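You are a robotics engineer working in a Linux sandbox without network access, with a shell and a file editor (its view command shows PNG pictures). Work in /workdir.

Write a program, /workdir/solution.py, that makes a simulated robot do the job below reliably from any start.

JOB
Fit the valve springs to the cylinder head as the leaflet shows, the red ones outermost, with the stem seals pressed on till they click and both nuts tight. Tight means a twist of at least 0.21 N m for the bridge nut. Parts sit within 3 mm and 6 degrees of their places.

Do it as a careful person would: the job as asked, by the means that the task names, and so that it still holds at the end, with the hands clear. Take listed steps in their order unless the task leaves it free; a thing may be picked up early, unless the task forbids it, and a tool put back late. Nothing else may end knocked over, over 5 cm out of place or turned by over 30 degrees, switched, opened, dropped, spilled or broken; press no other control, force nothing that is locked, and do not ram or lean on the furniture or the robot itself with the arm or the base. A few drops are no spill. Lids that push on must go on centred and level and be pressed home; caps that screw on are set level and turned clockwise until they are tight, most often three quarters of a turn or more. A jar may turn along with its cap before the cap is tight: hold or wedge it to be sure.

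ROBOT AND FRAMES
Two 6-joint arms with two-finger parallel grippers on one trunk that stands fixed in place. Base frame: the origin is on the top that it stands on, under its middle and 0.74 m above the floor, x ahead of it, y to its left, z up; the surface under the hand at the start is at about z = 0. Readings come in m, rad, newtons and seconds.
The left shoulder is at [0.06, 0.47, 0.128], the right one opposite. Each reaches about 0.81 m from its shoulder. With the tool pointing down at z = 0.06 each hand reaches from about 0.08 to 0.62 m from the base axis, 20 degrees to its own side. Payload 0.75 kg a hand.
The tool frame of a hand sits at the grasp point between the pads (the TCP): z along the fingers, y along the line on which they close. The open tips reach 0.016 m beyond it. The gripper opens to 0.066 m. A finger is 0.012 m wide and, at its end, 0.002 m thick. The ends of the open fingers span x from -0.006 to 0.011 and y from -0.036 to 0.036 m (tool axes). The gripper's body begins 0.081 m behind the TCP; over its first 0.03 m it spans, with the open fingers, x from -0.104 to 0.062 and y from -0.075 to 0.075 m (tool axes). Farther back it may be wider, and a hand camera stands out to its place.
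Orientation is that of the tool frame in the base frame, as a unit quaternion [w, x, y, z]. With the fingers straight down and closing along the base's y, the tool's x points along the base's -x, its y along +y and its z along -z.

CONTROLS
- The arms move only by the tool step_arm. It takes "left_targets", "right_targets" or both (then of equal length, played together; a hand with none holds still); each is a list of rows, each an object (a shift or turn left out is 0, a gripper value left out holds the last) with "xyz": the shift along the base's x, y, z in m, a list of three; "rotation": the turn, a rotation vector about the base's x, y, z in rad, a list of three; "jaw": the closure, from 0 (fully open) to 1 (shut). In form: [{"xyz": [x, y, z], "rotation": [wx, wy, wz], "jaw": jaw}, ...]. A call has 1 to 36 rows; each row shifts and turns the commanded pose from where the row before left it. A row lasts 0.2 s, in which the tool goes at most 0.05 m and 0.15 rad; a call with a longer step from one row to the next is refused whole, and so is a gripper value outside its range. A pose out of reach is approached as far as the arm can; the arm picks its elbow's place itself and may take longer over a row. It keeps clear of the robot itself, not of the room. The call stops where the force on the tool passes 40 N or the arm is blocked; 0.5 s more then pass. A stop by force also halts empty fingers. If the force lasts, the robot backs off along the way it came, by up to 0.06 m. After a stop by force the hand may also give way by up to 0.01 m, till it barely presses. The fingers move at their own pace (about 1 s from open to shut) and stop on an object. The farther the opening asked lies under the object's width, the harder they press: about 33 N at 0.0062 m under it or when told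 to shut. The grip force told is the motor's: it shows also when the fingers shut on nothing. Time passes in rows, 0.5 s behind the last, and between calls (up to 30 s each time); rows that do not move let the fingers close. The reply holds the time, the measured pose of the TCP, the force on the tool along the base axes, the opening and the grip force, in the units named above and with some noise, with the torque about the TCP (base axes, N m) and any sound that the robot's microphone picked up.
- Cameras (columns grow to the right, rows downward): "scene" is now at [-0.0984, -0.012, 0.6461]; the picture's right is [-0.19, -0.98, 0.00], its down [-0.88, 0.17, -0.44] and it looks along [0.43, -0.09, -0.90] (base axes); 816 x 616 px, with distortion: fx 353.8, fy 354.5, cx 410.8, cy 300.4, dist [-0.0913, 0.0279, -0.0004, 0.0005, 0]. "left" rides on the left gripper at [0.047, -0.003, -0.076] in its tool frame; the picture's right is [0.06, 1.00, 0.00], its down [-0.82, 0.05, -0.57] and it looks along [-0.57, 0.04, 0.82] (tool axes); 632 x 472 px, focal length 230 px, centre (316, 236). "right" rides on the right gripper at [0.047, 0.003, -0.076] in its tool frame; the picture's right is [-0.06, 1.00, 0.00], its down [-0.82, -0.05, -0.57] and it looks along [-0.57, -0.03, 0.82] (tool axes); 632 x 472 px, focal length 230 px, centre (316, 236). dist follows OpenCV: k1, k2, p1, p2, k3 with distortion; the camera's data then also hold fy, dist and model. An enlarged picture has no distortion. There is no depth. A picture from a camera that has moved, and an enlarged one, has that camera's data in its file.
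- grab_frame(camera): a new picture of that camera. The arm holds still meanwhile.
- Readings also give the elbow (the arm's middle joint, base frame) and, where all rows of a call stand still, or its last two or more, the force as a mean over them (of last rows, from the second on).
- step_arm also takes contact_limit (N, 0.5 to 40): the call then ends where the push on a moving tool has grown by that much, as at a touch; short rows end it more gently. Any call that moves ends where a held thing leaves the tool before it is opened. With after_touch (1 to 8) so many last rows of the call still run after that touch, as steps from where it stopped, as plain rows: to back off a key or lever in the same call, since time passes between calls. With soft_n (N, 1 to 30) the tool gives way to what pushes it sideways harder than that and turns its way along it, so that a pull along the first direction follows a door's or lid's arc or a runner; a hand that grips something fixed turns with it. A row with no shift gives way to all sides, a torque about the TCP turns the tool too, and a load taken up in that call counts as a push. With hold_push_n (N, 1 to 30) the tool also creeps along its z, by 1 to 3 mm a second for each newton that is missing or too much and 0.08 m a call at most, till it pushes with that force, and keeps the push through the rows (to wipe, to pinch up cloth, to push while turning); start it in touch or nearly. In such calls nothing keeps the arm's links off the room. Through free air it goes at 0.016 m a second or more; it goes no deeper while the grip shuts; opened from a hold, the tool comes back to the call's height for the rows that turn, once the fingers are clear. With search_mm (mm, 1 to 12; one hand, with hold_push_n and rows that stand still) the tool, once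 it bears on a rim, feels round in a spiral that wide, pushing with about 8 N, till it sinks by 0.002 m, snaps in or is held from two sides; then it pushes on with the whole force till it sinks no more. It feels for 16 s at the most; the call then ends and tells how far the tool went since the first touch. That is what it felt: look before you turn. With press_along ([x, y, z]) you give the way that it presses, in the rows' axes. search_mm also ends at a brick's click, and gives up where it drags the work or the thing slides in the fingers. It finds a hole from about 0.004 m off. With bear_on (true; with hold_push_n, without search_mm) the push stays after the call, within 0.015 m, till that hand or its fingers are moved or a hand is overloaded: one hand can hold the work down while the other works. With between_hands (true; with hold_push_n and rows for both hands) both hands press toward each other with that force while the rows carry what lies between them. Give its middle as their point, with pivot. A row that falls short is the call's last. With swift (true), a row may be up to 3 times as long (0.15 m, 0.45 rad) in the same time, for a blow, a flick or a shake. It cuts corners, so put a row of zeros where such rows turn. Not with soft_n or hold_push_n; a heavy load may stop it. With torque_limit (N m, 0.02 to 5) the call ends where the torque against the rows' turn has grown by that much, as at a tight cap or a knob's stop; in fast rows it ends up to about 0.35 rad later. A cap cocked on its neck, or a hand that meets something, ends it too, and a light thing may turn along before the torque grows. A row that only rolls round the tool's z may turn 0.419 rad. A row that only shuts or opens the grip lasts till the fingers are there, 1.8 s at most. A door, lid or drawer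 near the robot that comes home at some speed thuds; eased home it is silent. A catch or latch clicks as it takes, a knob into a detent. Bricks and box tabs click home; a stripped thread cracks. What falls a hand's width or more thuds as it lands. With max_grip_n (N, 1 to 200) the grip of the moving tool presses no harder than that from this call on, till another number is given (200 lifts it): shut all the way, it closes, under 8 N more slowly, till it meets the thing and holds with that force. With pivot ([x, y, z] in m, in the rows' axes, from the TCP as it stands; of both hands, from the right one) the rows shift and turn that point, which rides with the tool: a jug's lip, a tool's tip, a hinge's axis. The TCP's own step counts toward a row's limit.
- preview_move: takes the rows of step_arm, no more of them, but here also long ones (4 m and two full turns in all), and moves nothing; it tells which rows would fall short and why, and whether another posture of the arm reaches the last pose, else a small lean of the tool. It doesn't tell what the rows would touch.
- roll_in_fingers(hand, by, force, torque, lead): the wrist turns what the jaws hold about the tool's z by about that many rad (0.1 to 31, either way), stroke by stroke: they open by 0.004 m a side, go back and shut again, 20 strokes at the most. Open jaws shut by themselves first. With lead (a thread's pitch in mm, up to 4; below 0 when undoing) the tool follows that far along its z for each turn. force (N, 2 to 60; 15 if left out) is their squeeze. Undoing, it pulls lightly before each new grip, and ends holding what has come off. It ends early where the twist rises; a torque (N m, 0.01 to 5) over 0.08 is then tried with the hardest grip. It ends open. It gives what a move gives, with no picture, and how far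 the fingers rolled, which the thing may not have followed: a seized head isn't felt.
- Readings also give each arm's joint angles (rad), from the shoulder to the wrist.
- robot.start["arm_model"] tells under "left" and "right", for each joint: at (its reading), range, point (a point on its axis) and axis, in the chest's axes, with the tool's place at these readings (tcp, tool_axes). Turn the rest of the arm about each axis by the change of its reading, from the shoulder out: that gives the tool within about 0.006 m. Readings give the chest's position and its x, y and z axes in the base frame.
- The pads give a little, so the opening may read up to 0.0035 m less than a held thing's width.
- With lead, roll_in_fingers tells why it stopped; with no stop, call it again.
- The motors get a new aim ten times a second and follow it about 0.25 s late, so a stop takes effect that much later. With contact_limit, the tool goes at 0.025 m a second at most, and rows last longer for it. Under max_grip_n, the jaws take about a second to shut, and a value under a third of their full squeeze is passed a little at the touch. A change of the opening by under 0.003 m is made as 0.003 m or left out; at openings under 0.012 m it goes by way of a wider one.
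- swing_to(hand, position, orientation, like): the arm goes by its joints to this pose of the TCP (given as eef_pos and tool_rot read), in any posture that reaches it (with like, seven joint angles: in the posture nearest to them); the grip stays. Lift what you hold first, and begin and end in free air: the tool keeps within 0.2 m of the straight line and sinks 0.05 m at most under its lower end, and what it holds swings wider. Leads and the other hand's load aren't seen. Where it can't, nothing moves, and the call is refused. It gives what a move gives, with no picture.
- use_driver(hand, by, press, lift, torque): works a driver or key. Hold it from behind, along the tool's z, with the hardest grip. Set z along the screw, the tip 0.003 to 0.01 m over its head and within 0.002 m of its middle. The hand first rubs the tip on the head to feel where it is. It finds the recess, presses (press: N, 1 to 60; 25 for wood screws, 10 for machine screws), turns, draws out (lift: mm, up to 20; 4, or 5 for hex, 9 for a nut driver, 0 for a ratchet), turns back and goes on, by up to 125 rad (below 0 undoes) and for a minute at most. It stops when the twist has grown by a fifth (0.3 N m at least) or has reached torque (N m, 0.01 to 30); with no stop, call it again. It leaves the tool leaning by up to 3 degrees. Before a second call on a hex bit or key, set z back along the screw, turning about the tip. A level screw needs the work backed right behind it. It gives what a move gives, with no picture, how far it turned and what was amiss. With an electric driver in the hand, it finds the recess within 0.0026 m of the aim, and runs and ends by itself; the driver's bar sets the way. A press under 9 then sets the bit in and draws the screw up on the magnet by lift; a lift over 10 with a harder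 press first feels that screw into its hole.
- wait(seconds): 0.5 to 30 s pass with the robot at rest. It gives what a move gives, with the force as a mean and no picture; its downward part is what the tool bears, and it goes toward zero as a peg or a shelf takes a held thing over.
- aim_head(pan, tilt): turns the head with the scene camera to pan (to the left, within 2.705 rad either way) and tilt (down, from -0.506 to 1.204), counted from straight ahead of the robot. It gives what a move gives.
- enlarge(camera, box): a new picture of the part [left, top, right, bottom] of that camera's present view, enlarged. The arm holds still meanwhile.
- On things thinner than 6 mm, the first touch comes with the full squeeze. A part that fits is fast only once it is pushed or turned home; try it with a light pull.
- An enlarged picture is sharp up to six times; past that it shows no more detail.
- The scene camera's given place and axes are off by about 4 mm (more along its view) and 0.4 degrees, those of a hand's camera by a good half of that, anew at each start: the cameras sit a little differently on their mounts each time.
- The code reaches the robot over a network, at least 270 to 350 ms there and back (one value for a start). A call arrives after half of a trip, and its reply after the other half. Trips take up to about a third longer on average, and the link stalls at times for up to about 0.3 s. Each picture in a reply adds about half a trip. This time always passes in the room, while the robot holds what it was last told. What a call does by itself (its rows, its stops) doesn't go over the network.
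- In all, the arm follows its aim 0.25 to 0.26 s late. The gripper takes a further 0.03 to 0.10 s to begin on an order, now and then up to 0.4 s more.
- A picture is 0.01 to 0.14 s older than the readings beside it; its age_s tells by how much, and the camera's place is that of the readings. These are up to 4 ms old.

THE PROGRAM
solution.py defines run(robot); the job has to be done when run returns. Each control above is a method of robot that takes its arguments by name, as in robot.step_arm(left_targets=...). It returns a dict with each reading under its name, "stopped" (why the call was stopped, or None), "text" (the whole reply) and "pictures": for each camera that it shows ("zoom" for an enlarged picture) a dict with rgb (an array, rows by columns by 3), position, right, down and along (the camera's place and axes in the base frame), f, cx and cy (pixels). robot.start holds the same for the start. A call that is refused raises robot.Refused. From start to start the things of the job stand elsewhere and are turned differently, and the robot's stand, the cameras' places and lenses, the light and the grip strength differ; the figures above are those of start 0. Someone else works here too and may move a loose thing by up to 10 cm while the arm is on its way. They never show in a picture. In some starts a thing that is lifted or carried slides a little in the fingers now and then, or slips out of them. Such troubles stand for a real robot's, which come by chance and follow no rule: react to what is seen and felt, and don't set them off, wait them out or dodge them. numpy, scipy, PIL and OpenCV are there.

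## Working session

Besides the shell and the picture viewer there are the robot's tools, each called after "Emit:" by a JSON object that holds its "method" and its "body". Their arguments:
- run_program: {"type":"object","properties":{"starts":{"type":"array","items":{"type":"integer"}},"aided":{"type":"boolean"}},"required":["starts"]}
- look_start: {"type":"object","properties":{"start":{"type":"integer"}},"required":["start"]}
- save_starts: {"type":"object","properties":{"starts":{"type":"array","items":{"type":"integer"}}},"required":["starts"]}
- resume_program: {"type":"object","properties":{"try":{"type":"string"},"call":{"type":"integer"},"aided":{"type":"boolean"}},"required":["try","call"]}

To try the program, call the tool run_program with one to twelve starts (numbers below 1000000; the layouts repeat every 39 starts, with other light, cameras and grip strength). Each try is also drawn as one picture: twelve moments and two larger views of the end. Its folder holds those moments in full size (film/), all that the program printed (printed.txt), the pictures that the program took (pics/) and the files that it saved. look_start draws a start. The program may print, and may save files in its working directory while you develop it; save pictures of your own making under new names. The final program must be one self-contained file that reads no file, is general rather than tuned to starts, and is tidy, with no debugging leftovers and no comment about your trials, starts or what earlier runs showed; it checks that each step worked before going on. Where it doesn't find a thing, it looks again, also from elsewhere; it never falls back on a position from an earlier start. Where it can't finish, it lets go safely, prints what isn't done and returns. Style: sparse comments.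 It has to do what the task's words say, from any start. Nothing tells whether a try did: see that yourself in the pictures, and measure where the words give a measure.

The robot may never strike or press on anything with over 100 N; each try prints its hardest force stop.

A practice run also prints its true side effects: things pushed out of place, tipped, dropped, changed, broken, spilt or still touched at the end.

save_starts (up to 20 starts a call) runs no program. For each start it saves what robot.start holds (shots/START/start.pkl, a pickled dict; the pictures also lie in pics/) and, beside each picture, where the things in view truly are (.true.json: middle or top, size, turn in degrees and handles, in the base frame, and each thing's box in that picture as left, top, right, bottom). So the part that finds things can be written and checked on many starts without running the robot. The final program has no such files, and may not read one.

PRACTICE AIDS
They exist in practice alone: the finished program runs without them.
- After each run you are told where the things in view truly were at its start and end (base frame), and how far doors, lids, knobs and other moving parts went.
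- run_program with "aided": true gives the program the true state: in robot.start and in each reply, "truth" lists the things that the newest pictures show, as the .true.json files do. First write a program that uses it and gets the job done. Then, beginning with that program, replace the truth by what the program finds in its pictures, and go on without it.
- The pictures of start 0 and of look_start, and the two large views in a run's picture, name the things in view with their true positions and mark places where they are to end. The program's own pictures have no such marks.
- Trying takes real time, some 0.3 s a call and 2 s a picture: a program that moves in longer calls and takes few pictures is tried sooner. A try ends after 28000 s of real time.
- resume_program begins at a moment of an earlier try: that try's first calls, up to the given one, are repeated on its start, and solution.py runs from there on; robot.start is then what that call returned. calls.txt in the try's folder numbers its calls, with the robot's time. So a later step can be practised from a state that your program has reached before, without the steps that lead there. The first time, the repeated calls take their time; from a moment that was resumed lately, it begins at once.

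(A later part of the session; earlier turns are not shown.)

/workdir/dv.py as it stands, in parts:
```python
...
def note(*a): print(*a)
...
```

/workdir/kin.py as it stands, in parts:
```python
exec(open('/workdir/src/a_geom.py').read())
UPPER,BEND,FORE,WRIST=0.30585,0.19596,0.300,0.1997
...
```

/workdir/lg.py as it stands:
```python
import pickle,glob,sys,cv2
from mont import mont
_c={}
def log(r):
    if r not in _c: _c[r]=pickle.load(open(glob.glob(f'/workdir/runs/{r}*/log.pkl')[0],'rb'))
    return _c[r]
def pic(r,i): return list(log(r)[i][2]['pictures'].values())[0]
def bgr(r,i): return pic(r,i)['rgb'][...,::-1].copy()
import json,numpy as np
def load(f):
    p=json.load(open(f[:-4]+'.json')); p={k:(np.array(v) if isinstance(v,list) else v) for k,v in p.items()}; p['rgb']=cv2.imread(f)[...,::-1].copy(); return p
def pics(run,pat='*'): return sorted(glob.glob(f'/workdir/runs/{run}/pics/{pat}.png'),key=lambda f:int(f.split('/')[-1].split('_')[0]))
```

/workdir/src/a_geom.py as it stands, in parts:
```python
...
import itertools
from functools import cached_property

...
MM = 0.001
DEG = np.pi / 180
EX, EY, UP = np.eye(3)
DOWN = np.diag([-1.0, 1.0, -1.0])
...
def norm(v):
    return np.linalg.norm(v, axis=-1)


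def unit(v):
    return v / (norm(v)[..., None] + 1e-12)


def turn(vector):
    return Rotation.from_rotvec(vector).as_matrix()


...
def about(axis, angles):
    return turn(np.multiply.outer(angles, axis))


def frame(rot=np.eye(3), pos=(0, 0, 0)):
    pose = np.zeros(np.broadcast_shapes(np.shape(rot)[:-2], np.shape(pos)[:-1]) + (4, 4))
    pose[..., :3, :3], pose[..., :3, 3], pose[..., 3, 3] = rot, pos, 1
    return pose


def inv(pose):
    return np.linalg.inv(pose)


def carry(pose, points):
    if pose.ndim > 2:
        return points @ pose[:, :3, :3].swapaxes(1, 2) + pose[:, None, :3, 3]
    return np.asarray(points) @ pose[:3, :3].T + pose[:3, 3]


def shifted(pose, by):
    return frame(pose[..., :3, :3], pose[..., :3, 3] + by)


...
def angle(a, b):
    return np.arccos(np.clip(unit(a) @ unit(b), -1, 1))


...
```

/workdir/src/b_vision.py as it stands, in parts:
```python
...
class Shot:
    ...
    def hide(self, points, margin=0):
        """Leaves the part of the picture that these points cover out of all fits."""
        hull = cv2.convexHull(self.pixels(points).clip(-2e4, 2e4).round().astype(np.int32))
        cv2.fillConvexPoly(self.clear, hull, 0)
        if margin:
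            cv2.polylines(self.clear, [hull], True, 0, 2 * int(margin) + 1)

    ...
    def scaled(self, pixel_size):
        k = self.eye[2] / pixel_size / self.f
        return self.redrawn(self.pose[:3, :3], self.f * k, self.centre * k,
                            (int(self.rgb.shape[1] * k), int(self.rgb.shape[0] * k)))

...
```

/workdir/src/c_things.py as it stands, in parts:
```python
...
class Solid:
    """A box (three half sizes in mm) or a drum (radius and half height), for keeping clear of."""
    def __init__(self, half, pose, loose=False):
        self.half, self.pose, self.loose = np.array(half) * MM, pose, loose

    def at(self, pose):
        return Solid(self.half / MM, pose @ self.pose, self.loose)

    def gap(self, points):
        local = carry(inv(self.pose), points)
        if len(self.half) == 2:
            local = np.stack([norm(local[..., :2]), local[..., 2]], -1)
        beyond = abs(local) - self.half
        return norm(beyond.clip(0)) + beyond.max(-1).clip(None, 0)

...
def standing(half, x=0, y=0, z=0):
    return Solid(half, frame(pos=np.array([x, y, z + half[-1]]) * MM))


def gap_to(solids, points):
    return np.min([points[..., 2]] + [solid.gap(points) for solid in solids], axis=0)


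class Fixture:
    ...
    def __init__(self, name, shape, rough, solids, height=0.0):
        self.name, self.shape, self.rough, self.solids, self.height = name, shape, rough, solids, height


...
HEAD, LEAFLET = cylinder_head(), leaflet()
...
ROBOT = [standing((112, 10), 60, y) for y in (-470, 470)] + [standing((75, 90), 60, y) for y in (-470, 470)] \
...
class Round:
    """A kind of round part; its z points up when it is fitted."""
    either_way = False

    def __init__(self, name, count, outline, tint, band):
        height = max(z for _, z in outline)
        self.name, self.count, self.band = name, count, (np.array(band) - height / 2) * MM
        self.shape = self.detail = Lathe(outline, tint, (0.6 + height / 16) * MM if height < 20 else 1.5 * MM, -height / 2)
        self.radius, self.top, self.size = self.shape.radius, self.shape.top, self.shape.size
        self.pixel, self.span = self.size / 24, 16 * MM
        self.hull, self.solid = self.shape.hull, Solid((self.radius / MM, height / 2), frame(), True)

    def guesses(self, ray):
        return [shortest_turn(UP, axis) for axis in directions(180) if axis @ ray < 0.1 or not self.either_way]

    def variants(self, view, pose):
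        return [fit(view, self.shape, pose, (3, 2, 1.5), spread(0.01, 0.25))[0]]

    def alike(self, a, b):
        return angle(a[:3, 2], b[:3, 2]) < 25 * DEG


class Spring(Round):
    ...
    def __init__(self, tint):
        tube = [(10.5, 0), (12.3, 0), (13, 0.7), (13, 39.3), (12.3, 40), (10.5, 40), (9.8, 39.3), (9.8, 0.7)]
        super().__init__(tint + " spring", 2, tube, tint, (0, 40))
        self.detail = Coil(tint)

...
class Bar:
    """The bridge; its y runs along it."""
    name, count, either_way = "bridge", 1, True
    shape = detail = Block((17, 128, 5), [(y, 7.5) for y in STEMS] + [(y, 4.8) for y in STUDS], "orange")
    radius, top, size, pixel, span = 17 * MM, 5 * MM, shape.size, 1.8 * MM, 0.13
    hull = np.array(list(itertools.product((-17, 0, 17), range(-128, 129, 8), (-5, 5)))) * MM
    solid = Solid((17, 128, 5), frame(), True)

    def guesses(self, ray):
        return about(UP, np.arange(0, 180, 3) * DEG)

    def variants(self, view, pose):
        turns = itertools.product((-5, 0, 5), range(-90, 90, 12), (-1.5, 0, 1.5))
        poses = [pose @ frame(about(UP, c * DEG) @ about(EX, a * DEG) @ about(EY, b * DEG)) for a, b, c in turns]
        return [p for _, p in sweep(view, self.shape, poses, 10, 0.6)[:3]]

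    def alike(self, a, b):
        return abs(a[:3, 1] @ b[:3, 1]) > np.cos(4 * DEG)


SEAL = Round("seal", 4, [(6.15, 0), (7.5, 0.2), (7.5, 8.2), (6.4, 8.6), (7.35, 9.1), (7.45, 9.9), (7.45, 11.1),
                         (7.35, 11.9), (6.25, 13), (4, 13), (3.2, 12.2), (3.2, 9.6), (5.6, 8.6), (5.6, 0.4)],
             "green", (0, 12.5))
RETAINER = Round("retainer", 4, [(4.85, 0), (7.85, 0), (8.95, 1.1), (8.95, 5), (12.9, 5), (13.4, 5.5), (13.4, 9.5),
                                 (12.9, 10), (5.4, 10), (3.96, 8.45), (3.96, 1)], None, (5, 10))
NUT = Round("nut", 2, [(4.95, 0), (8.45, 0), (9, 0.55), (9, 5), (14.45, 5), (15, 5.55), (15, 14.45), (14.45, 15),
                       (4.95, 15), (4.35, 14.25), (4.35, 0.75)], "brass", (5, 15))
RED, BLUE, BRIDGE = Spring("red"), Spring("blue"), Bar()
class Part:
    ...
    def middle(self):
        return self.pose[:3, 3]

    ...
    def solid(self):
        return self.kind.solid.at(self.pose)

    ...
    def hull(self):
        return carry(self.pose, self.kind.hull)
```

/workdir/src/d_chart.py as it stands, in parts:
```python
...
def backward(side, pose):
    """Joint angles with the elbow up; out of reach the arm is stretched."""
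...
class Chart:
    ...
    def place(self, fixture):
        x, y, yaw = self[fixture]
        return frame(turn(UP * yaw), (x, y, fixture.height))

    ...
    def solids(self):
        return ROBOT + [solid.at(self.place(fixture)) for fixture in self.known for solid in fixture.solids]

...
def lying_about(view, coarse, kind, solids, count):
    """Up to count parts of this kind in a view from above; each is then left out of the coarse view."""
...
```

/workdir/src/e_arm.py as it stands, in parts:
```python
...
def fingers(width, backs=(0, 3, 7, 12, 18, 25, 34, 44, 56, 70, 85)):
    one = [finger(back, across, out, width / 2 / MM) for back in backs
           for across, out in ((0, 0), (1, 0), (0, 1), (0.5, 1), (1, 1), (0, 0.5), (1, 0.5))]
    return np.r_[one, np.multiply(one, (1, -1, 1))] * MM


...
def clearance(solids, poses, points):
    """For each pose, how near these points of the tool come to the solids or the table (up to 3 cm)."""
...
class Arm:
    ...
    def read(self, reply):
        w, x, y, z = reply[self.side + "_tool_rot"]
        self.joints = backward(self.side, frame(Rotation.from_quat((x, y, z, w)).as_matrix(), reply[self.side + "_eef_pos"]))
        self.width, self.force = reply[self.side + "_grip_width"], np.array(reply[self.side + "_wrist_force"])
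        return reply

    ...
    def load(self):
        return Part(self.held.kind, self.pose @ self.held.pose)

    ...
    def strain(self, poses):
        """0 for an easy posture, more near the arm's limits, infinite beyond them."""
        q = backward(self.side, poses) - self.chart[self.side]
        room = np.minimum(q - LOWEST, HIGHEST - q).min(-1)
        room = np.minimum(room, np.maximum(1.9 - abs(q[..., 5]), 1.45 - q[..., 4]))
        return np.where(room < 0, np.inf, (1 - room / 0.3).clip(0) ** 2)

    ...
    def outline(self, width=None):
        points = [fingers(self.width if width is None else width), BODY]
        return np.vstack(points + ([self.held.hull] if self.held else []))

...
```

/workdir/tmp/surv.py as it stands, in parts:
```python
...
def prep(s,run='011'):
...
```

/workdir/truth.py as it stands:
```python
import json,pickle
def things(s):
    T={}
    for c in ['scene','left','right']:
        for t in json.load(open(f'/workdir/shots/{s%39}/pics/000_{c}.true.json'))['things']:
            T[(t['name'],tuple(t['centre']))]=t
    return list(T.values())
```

```bash
cd /workdir; cat > src/f_plan.py <<'E'


# ---------------------------------------------------------------- choosing grips and places

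REGRASP = 3.0
SPINS = frame(about(UP, np.arange(0, 360, 15) * DEG))
OVER = frame(about(EX, np.pi))


def held_at(rot, point, across, back):
    """The pose in the tool of a part turned so, whose given point lies that far back from the tips (mm)."""
    return frame(rot, np.array([across * MM, 0, TIP - back * MM]) - rot @ point)


def padded(points):
    """The share of these points of the tool that lie well on the pads."""
    x, back = points[:, 0] / MM, (TIP - points[:, 2]) / MM
    inside = np.min([back, 22 - back, x + 1.5 + 0.36 * back, 8.5 + 0.19 * back - x], axis=0)
    return (inside / 1.5).clip(0, 1).mean()


@cache
def grips(kind):
    """Ways to hold a part: its poses in the tool, the jaws' widths and what speaks against each."""
    found = []
    if kind is BRIDGE:
        for lean, along, back in itertools.product(range(-30, 31, 10), (-20, -10, 0, 10, 20), (0, 1.5, 3)):
            rot = DOWN @ about(EY, lean * DEG) @ about(UP, np.pi / 2)
            found.append((held_at(rot, EY * along * MM, 3.5, back), 34 * MM, abs(along) / 40 + (3 - back) / 4))
    else:
        low, high = kind.band
        line = np.linspace(low, high, 40)[:, None] * UP
        middles = [(low + high) / 2] + [end for end in (low + 7 * MM, high - 7 * MM) if kind.either_way]
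        for lean, z, across, back in itertools.product(np.arange(-180, 180, 7.5), middles, (0, 3.5, 7), (1, 2.5, 4, 6, 8.5)):
            pose = held_at(DOWN @ about(EY, lean * DEG), UP * z, across, back)
            touch = padded(carry(pose, line)) * (high - low)
            if touch > 1.4 * MM:
                found.append((pose, 2 * kind.radius, 1.5 * (1 - min(touch / min(high - low, 9 * MM), 1)) ** 2))
        for side, across, back in itertools.product((-1, 1), (1, 3.5, 6), (-3, 0, 3)):
            found.append((held_at(about(EX, side * np.pi / 2), 0 * UP, across, back), 2 * kind.top, 1 - back / 10))
    return tuple(np.array(column) for column in zip(*found))


def likenesses(kind):
    """The turns that leave a part looking the same."""
    spins = SPINS[::12] if kind is BRIDGE else SPINS
    return np.r_[spins, spins @ OVER] if kind.either_way else spins


def trouble(arm, tools, width, solids, rise=0.015):
    """What speaks against each of these poses of the tool: its lean, the arm's posture, too little room."""
    lean = np.arccos((-tools[:, 2, 2]).clip(-1, 1))
    cost = np.where(lean < 57 * DEG, (lean / (60 * DEG)) ** 2, np.inf)
    ok = np.isfinite(cost)
    if arm and ok.any():
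        cost[ok] += np.maximum(arm.strain(tools[ok]), arm.strain(shifted(tools[ok], UP * rise)))
    for points, obstacles, wanted in ((fingers(width, (0,)), [], 2 * MM), (fingers(width), solids, 3.5 * MM), (BODY, solids, 10 * MM)):
        ok = np.isfinite(cost)
        if ok.any():
            short = (1 - clearance(obstacles, tools[ok], points) / wanted).clip(0)
            cost[ok] += np.where(short < 1.4, 2 * short ** 2, np.inf)
    return cost


def best_turns(arm, parts, held, widths, solids, rise=0.015):
    """For each way of holding, the least trouble over these poses of the part, and that pose of the tool."""
    tools = parts[None] @ inv(held)[:, None]
    costs = np.zeros(tools.shape[:2])
    for width in set(widths):
        rows = widths == width
        costs[rows] = trouble(arm, tools[rows].reshape(-1, 4, 4), width + 5 * MM, solids, rise).reshape(-1, len(parts))
    if arm:
        ok = np.isfinite(costs)
        costs[ok] += 0.08 * abs(backward(arm.side, tools[ok])[:, 5]) ** 2
    return costs.min(1), tools[np.arange(len(tools)), costs.argmin(1)]


def fitting(arm, kind, held, widths, seat, solids):
    """The trouble of fitting a part so held straight into its seat, and the tool's pose there."""
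    costs, tools = best_turns(arm, seat @ likenesses(kind), held, widths, solids, kind.entry - kind.seat + 8 * MM)
    if kind is NUT:
        costs[(held[:, 2, 2] > -np.cos(5 * DEG)) | (abs(held[:, 0, 3]) > 3.2 * MM)] = np.inf
    return costs, tools


def resting(kind, tilt, yaws, spot):
    """Poses of a part that rests on the table with its axis at this angle from upright."""
    rot = about(EY, tilt * DEG)
    spins = SPINS if 0 < tilt < 180 else SPINS[:1]
    poses = frame(about(UP, yaws), np.r_[spot, -(kind.hull @ rot[2]).min()])[:, None] @ frame(rot) @ spins
    return poses.reshape(-1, 4, 4)


def squared(part):
    """The part's pose with its y level, so that some of its turns hold the jaws level."""
    if part.kind is BRIDGE:
        return part.pose
    axis = part.pose[:3, 2]
    tilt = angle(axis, UP)
    nearest = round(tilt / (np.pi / 2)) * np.pi / 2
    tilt = nearest if abs(tilt - nearest) < 6 * DEG else tilt
    return frame(about(UP, np.arctan2(axis[1], axis[0]) * (np.sin(tilt) > 0.01)) @ about(EY, tilt), part.middle)


def choose_grip(arm, part, seat, solids, reluctance):
    """The trouble, the tool's pose and the jaws' width of the grip that gets the part furthest."""
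    kind = part.kind
    held, widths, flaws = grips(kind)
    costs, tools = best_turns(arm, squared(part) @ likenesses(kind), held, widths, solids)
    costs += flaws
    leans = np.round(held[:, [0, 2], 2] @ (1, 1j) + held[:, 1, 2] * 3, 2)
    few = np.concatenate([rows[costs[rows].argsort()[:4]] for rows in (np.flatnonzero(leans == lean) for lean in set(leans))])
    few = few[np.isfinite(costs[few])]
    if not len(few):
        return np.inf, None, None
    onward = [fitting(arm, kind, held[few], widths[few], seat, solids)[0]]
    for tilt, regrasps in kind.rests.items():
        rests = resting(kind, tilt, np.zeros(1), (0, 0))
        rests = np.r_[rests, rests @ OVER] if kind.either_way else rests
        onward.append(best_turns(None, rests, held[few], widths[few], [])[0] + REGRASP * regrasps + reluctance)
    total = costs[few] + np.min(onward, axis=0)
    best = few[total.argmin()]
    note("  grip", kind.name, "tilt %.0f" % (angle(part.pose[:3, 2], UP) / DEG), "lean %.0f" % (angle(tools[best, :3, 2], -UP) / DEG), held[best, :3, 3] * 1000, "cost %.1f" % costs[best], np.array(onward)[:, total.argmin()].round(1))  #dev
    return total.min(), tools[best], widths[best]


def choose_rest(arm, heir, held, width, solids):
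    """Where to set a held part down, so that the heir can then get it furthest; gives the tool's pose."""
    kind = held.kind
    spots = np.array(list(itertools.product(np.arange(0.07, 0.3, 0.03), np.arange(-0.36, 0.37, 0.03), [0.01])))
    room = np.min([solid.gap(spots) for solid in solids], axis=0)
    away = np.array([norm(spots - SHOULDER[a.side]) for a in (arm, heir)])
    spots = spots[(room.clip(None, 0.08) - 0.3 * abs(away - 0.35).max(0)).argsort()[::-1][:10]]
    yaws, options = np.arange(0, 360, 30) * DEG, []
    for (tilt, regrasps), spot in itertools.product(kind.rests.items(), spots):
        if options and min(cost for cost, _ in options) < REGRASP * regrasps:
            break
        poses = resting(kind, tilt, yaws, spot[:2]).reshape(len(yaws), -1, 4, 4)
        leans = np.array([0] if tilt == 0 and kind in (NUT, BRIDGE) else [0, -30, 30] if tilt == 0 else [-45, 45] if tilt < 180 else [-135, 135])
        nexts = np.array([held_at(DOWN @ about(EY, lean * DEG), 0 * UP, 3.5, 0) for lean in leans])
        tools = poses[:, :1] @ inv(nexts)
        later = trouble(heir, tools.reshape(-1, 4, 4), 2 * kind.radius + 0.01, solids).reshape(len(yaws), -1).min(1)
        later = later if 0 < tilt < 180 else 0 * later + later.min()
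        poses = np.concatenate([poses, poses @ OVER], 1) if kind.either_way else poses
        tools = poses @ inv(held.pose)
        tools = tools[np.arange(len(yaws)), tools[:, :, 2, 2].argmin(1)]
        costs = trouble(arm, tools, width + 0.01, solids) + later + REGRASP * regrasps
        costs += (1 - clearance(solids, tools @ held.pose, kind.hull + UP * 0) / 0.03) * 0
        options.append((costs.min(), tools[costs.argmin()]))
    return min(options, key=lambda option: option[0])


def viewpoints(arm, part, solids):
    """Poses from which the hand's camera sees the part well, the best first."""
    poses = np.array([frame(rot, part.middle - rot @ (across, 0, back))
                      for back, across in ((0.075, 0), (0.1, 0), (0.13, 0.02), (0.17, 0.03))
                      for lean in ((0, 0, 0), (0, 0.4, 0), (0, -0.4, 0))
                      for rot in about(UP, np.arange(0, 360, 20) * DEG) @ turn(lean) @ DOWN])
    cost = arm.strain(poses) + 10 * norm(poses[:, :3, 3] - part.middle) + 4 * (1 + poses[:, 2, 2])
    cost += 0.15 * backward(arm.side, poses)[:, 5] ** 2
    cost[clearance(solids, poses, arm.outline(OPEN)) < 0.012] = np.inf
    poses, cost = poses[np.isfinite(cost)], cost[np.isfinite(cost)]
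    cost += 4 * hidden(part, (poses @ arm.mount)[:, :3, 3], solids)
    return poses[cost.argsort()]


def hidden(part, eyes, solids):
    """For each eye, the share of the part that the solids hide."""
    points = part.middle + 0.7 * (part.hull[::len(part.hull) // 12] - part.middle)
    rays = points[None, :, None] + unit(eyes[:, None] - points)[:, :, None] * np.linspace(0.006, 0.11, 22)[:, None]
    near = [solid for solid in solids if solid.gap(part.middle) < 0.12]
    return (gap_to(near, rays).min(-1) < 0).mean(1)
E
python3 - <<'E'
p='/workdir/src/a_geom.py'; s=open(p).read()
s=s.replace("from functools import cached_property","from functools import cache, cached_property")
open(p,'w').write(s)
p='/workdir/src/c_things.py'; s=open(p).read()
s=s.replace('''    def __init__(self, name, count, outline, tint, band):
        height = max(z for _, z in outline)
''','''    def __init__(self, name, count, outline, tint, band, entry, seat, rests):
        height = max(z for _, z in outline)
        self.entry, self.seat, self.rests = (entry + height / 2) * MM, (seat + height / 2) * MM, rests
''')
s=s.replace('''    """A kind of round part; its z points up when it is fitted."""''','''    """A kind of round part; its z points up when it is fitted.

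    It is held on its band. Its foot meets the stem or stud at entry and is home at seat, in mm over the deck.
    rests tells for each tilt at which it may be set down how many grips it then still takes.
    """''')
s=s.replace("tube, tint, (0, 40))","tube, tint, (0, 40), 41.7, 0, {0: 1, 90: 1.4})")
s=s.replace('"green", (0, 12.5))','"green", (0, 12.5), 41.7, 4, {0: 1, 90: 1.4, 180: 2.6})')
s=s.replace("None, (5, 10))","None, (5, 10), 41.7, 35, {0: 1, 40: 1.3, 78: 1.8, 90: 2.4, 180: 3})")
s=s.replace('"brass", (5, 15))','"brass", (5, 15), 68.7, 55, {0: 1, 90: 2.2, 180: 3.4})')
s=s.replace('''    solid = Solid((17, 128, 5), frame(), True)
''','''    solid = Solid((17, 128, 5), frame(), True)
    entry, seat, rests = 73.7 * MM, 50 * MM, {0: 1}
''')
open(p,'w').write(s)
E
cat > tmp/t5.py <<'E'
from dv import *
sys.path.insert(0,'tmp')
from surv import prep
class R: pass
for s in map(int,sys.argv[1:]):
    R.start=pickle.load(open(f'shots/{s}/start.pkl','rb'))
    ch,v,o=prep(s); solids=ch.solids(); c=v.scaled(1.2*MM); v.hide(standing((62,125,7),z=-10).at(ch.place(HEAD)).corners)
    for so in ROBOT+[x.at(ch.place(f)) for f in (HEAD,LEAFLET) for x in f.solids]: c.hide(so.corners)
    parts=[p for kind in (BRIDGE,RED,BLUE,SEAL,NUT,RETAINER) for p in lying_about(v,c,kind,solids,kind.count)]
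    pickle.dump((ch.state,[(p.kind.name,p.pose) for p in parts]),open(f'tmp/surv{s}.pkl','wb'))
    arms={h:Arm(R,h,ch) for h in ('left','right')}; print('start',s,ch[HEAD])
    for i,p in enumerate(parts):
        arm=arms['left' if p.middle[1]>0 else 'right']; so=solids+[q.solid for q in parts if q is not p]; sg=-1 if arm.side=='left' else 1
        y={BRIDGE:0,NUT:113*sg*(-1)**i}.get(p.kind,75*sg*(-1)**i); seat=ch.place(HEAD)@frame(pos=(0,y*MM,p.kind.seat)); t=time.time()
        vp=viewpoints(arm,p,so); t1=time.time(); cost,tool,w=choose_grip(arm,p,seat,so,0); print('     ',y,len(vp),'%.1f %.1fs %.1fs'%(cost,t1-t,time.time()-t1))
E
./py tmp/t5.py 4 10 | paste - - | cut -c1-170
```

```text
start 4 [ 0.331  0.048 -0.003]	  grip bridge tilt 5 lean 15 [ 3.5  0.  12.8] cost 0.1 [0.1 3.9]
      0 158 0.2 0.0s 0.0s	  grip red spring tilt 0 lean 0 [ 7.   0.  13.3] cost 0.0 [ 0.  3. inf]
      75 171 0.0 0.1s 3.6s	  grip red spring tilt 36 lean 6 [ 0.5    0.    18.558] cost 0.0 [0.5 3.2 inf]
      -75 136 0.6 0.1s 2.4s	  grip blue spring tilt 0 lean 0 [ 7.   0.  24.8] cost 0.0 [ 0.  3. inf]
      75 172 0.0 0.1s 4.2s	  grip blue spring tilt 54 lean 19 [-4.414  0.    23.614] cost 0.1 [0.6 3.4 5. ]
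      -75 118 0.7 0.1s 1.9s	  grip seal tilt 3 lean 0 [ 0.    0.   11.55] cost 0.0 [ 0.  3. inf inf]
      75 165 0.0 0.1s 0.3s	  grip seal tilt 178 lean 45 [ 3.323  0.    14.977] cost 0.7 [inf inf 4.8 8.4]
      -75 179 5.5 0.1s 0.2s	  grip seal tilt 3 lean 0 [ 7.    0.   13.05] cost 0.0 [ 0.  3. inf inf]
      75 178 0.0 0.1s 0.5s	  grip seal tilt 5 lean 8 [-0.033  0.    13.052] cost 0.0 [ 0.  3. inf inf]
      -75 169 0.1 0.1s 0.5s	  grip nut tilt 1 lean 0 [ 7.   0.  12.3] cost 0.0 [inf  3. inf inf]
      -113 151 3.0 0.0s 0.4s	  grip nut tilt 0 lean 0 [ 7.   0.  12.3] cost 0.0 [inf  3. inf inf]
      113 175 3.0 0.1s 0.4s	  grip retainer tilt 1 lean 0 [ 7.   0.  14.3] cost 0.0 [0.  3.  4.3 inf inf inf]
      -75 176 0.0 0.1s 0.4s	  grip retainer tilt 2 lean 30 [ 4.75   0.    15.465] cost 0.4 [0.3 3.2 3.9 6.  inf inf]
      75 130 0.6 0.0s 0.2s	  grip retainer tilt 60 lean 38 [ 5.268  0.    16.568] cost 0.8 [0.7 3.6 3.9 5.7 7.8 inf]
      -75 116 1.5 0.0s 0.1s	  grip retainer tilt 50 lean 22 [ 1.25   0.    15.465] cost 0.2 [0.3 3.6 3.9 6.  inf inf]
      75 75 0.5 0.0s 0.1s	start 10 [0.225 0.052 0.004]
  grip bridge tilt 0 lean 10 [ 3.5  0.  14.3] cost 0.6 [0. 3.]	      0 177 0.6 0.1s 0.0s
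  grip red spring tilt 1 lean 0 [ 7.   0.  22.8] cost 0.0 [ 0.  3. inf]	      75 173 0.0 0.0s 2.6s
  grip red spring tilt 75 lean 53 [13.814  0.     5.386] cost 1.7 [1.5 inf 4.6]	      -75 124 3.2 0.1s 1.5s
  grip blue spring tilt 0 lean 0 [7.  0.  9.8] cost 0.0 [ 0.  3. inf]	      75 157 0.0 0.1s 3.1s
  grip blue spring tilt 88 lean 40 [13.814  0.    21.214] cost 0.5 [1.  3.8 4.6]	      -75 169 1.5 0.1s 1.1s
  grip seal tilt 3 lean 0 [ 0.    0.   11.55] cost 0.1 [ 0.  3. inf inf]	      75 152 0.1 0.1s 0.4s
  grip seal tilt 178 lean 45 [ 3.323  0.    13.477] cost 0.6 [inf inf 4.8 8.5]	      -75 96 5.4 0.0s 0.2s
  grip seal tilt 5 lean 0 [ 7.    0.   13.05] cost 0.0 [ 0.  3. inf inf]	      75 176 0.0 0.1s 0.6s
  grip seal tilt 6 lean 4 [ 0.033  0.    13.052] cost 0.1 [0.1 3.  inf inf]	      -75 153 0.1 0.1s 0.4s
  grip nut tilt 179 lean 45 [ 1.768  0.    11.532] cost 0.7 [ inf  inf  7.2 10.8]	      -113 162 7.8 0.1s 0.2s
  grip nut tilt 90 lean 47 [ 1.983  0.    14.822] cost 2.3 [inf 3.9 7.  inf]	      113 98 6.1 0.0s 0.1s
  grip retainer tilt 2 lean 0 [ 7.   0.  14.3] cost 0.0 [0.  3.  4.3 inf inf inf]	      -75 175 0.0 0.1s 0.4s
  grip retainer tilt 2 lean 23 [ 4.457  0.    14.11 ] cost 0.2 [0.1 3.2 4.  inf inf inf]	      75 145 0.4 0.0s 0.3s
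  grip retainer tilt 2 lean 0 [ 7.   0.  14.3] cost 0.0 [0.  3.  4.3 inf inf inf]	      -75 176 0.0 0.0s 0.4s
  grip retainer tilt 2 lean 23 [ 4.457  0.    14.11 ] cost 0.3 [0.1 3.2 4.  inf inf inf]	      75 182 0.4 0.0s 0.3s
```

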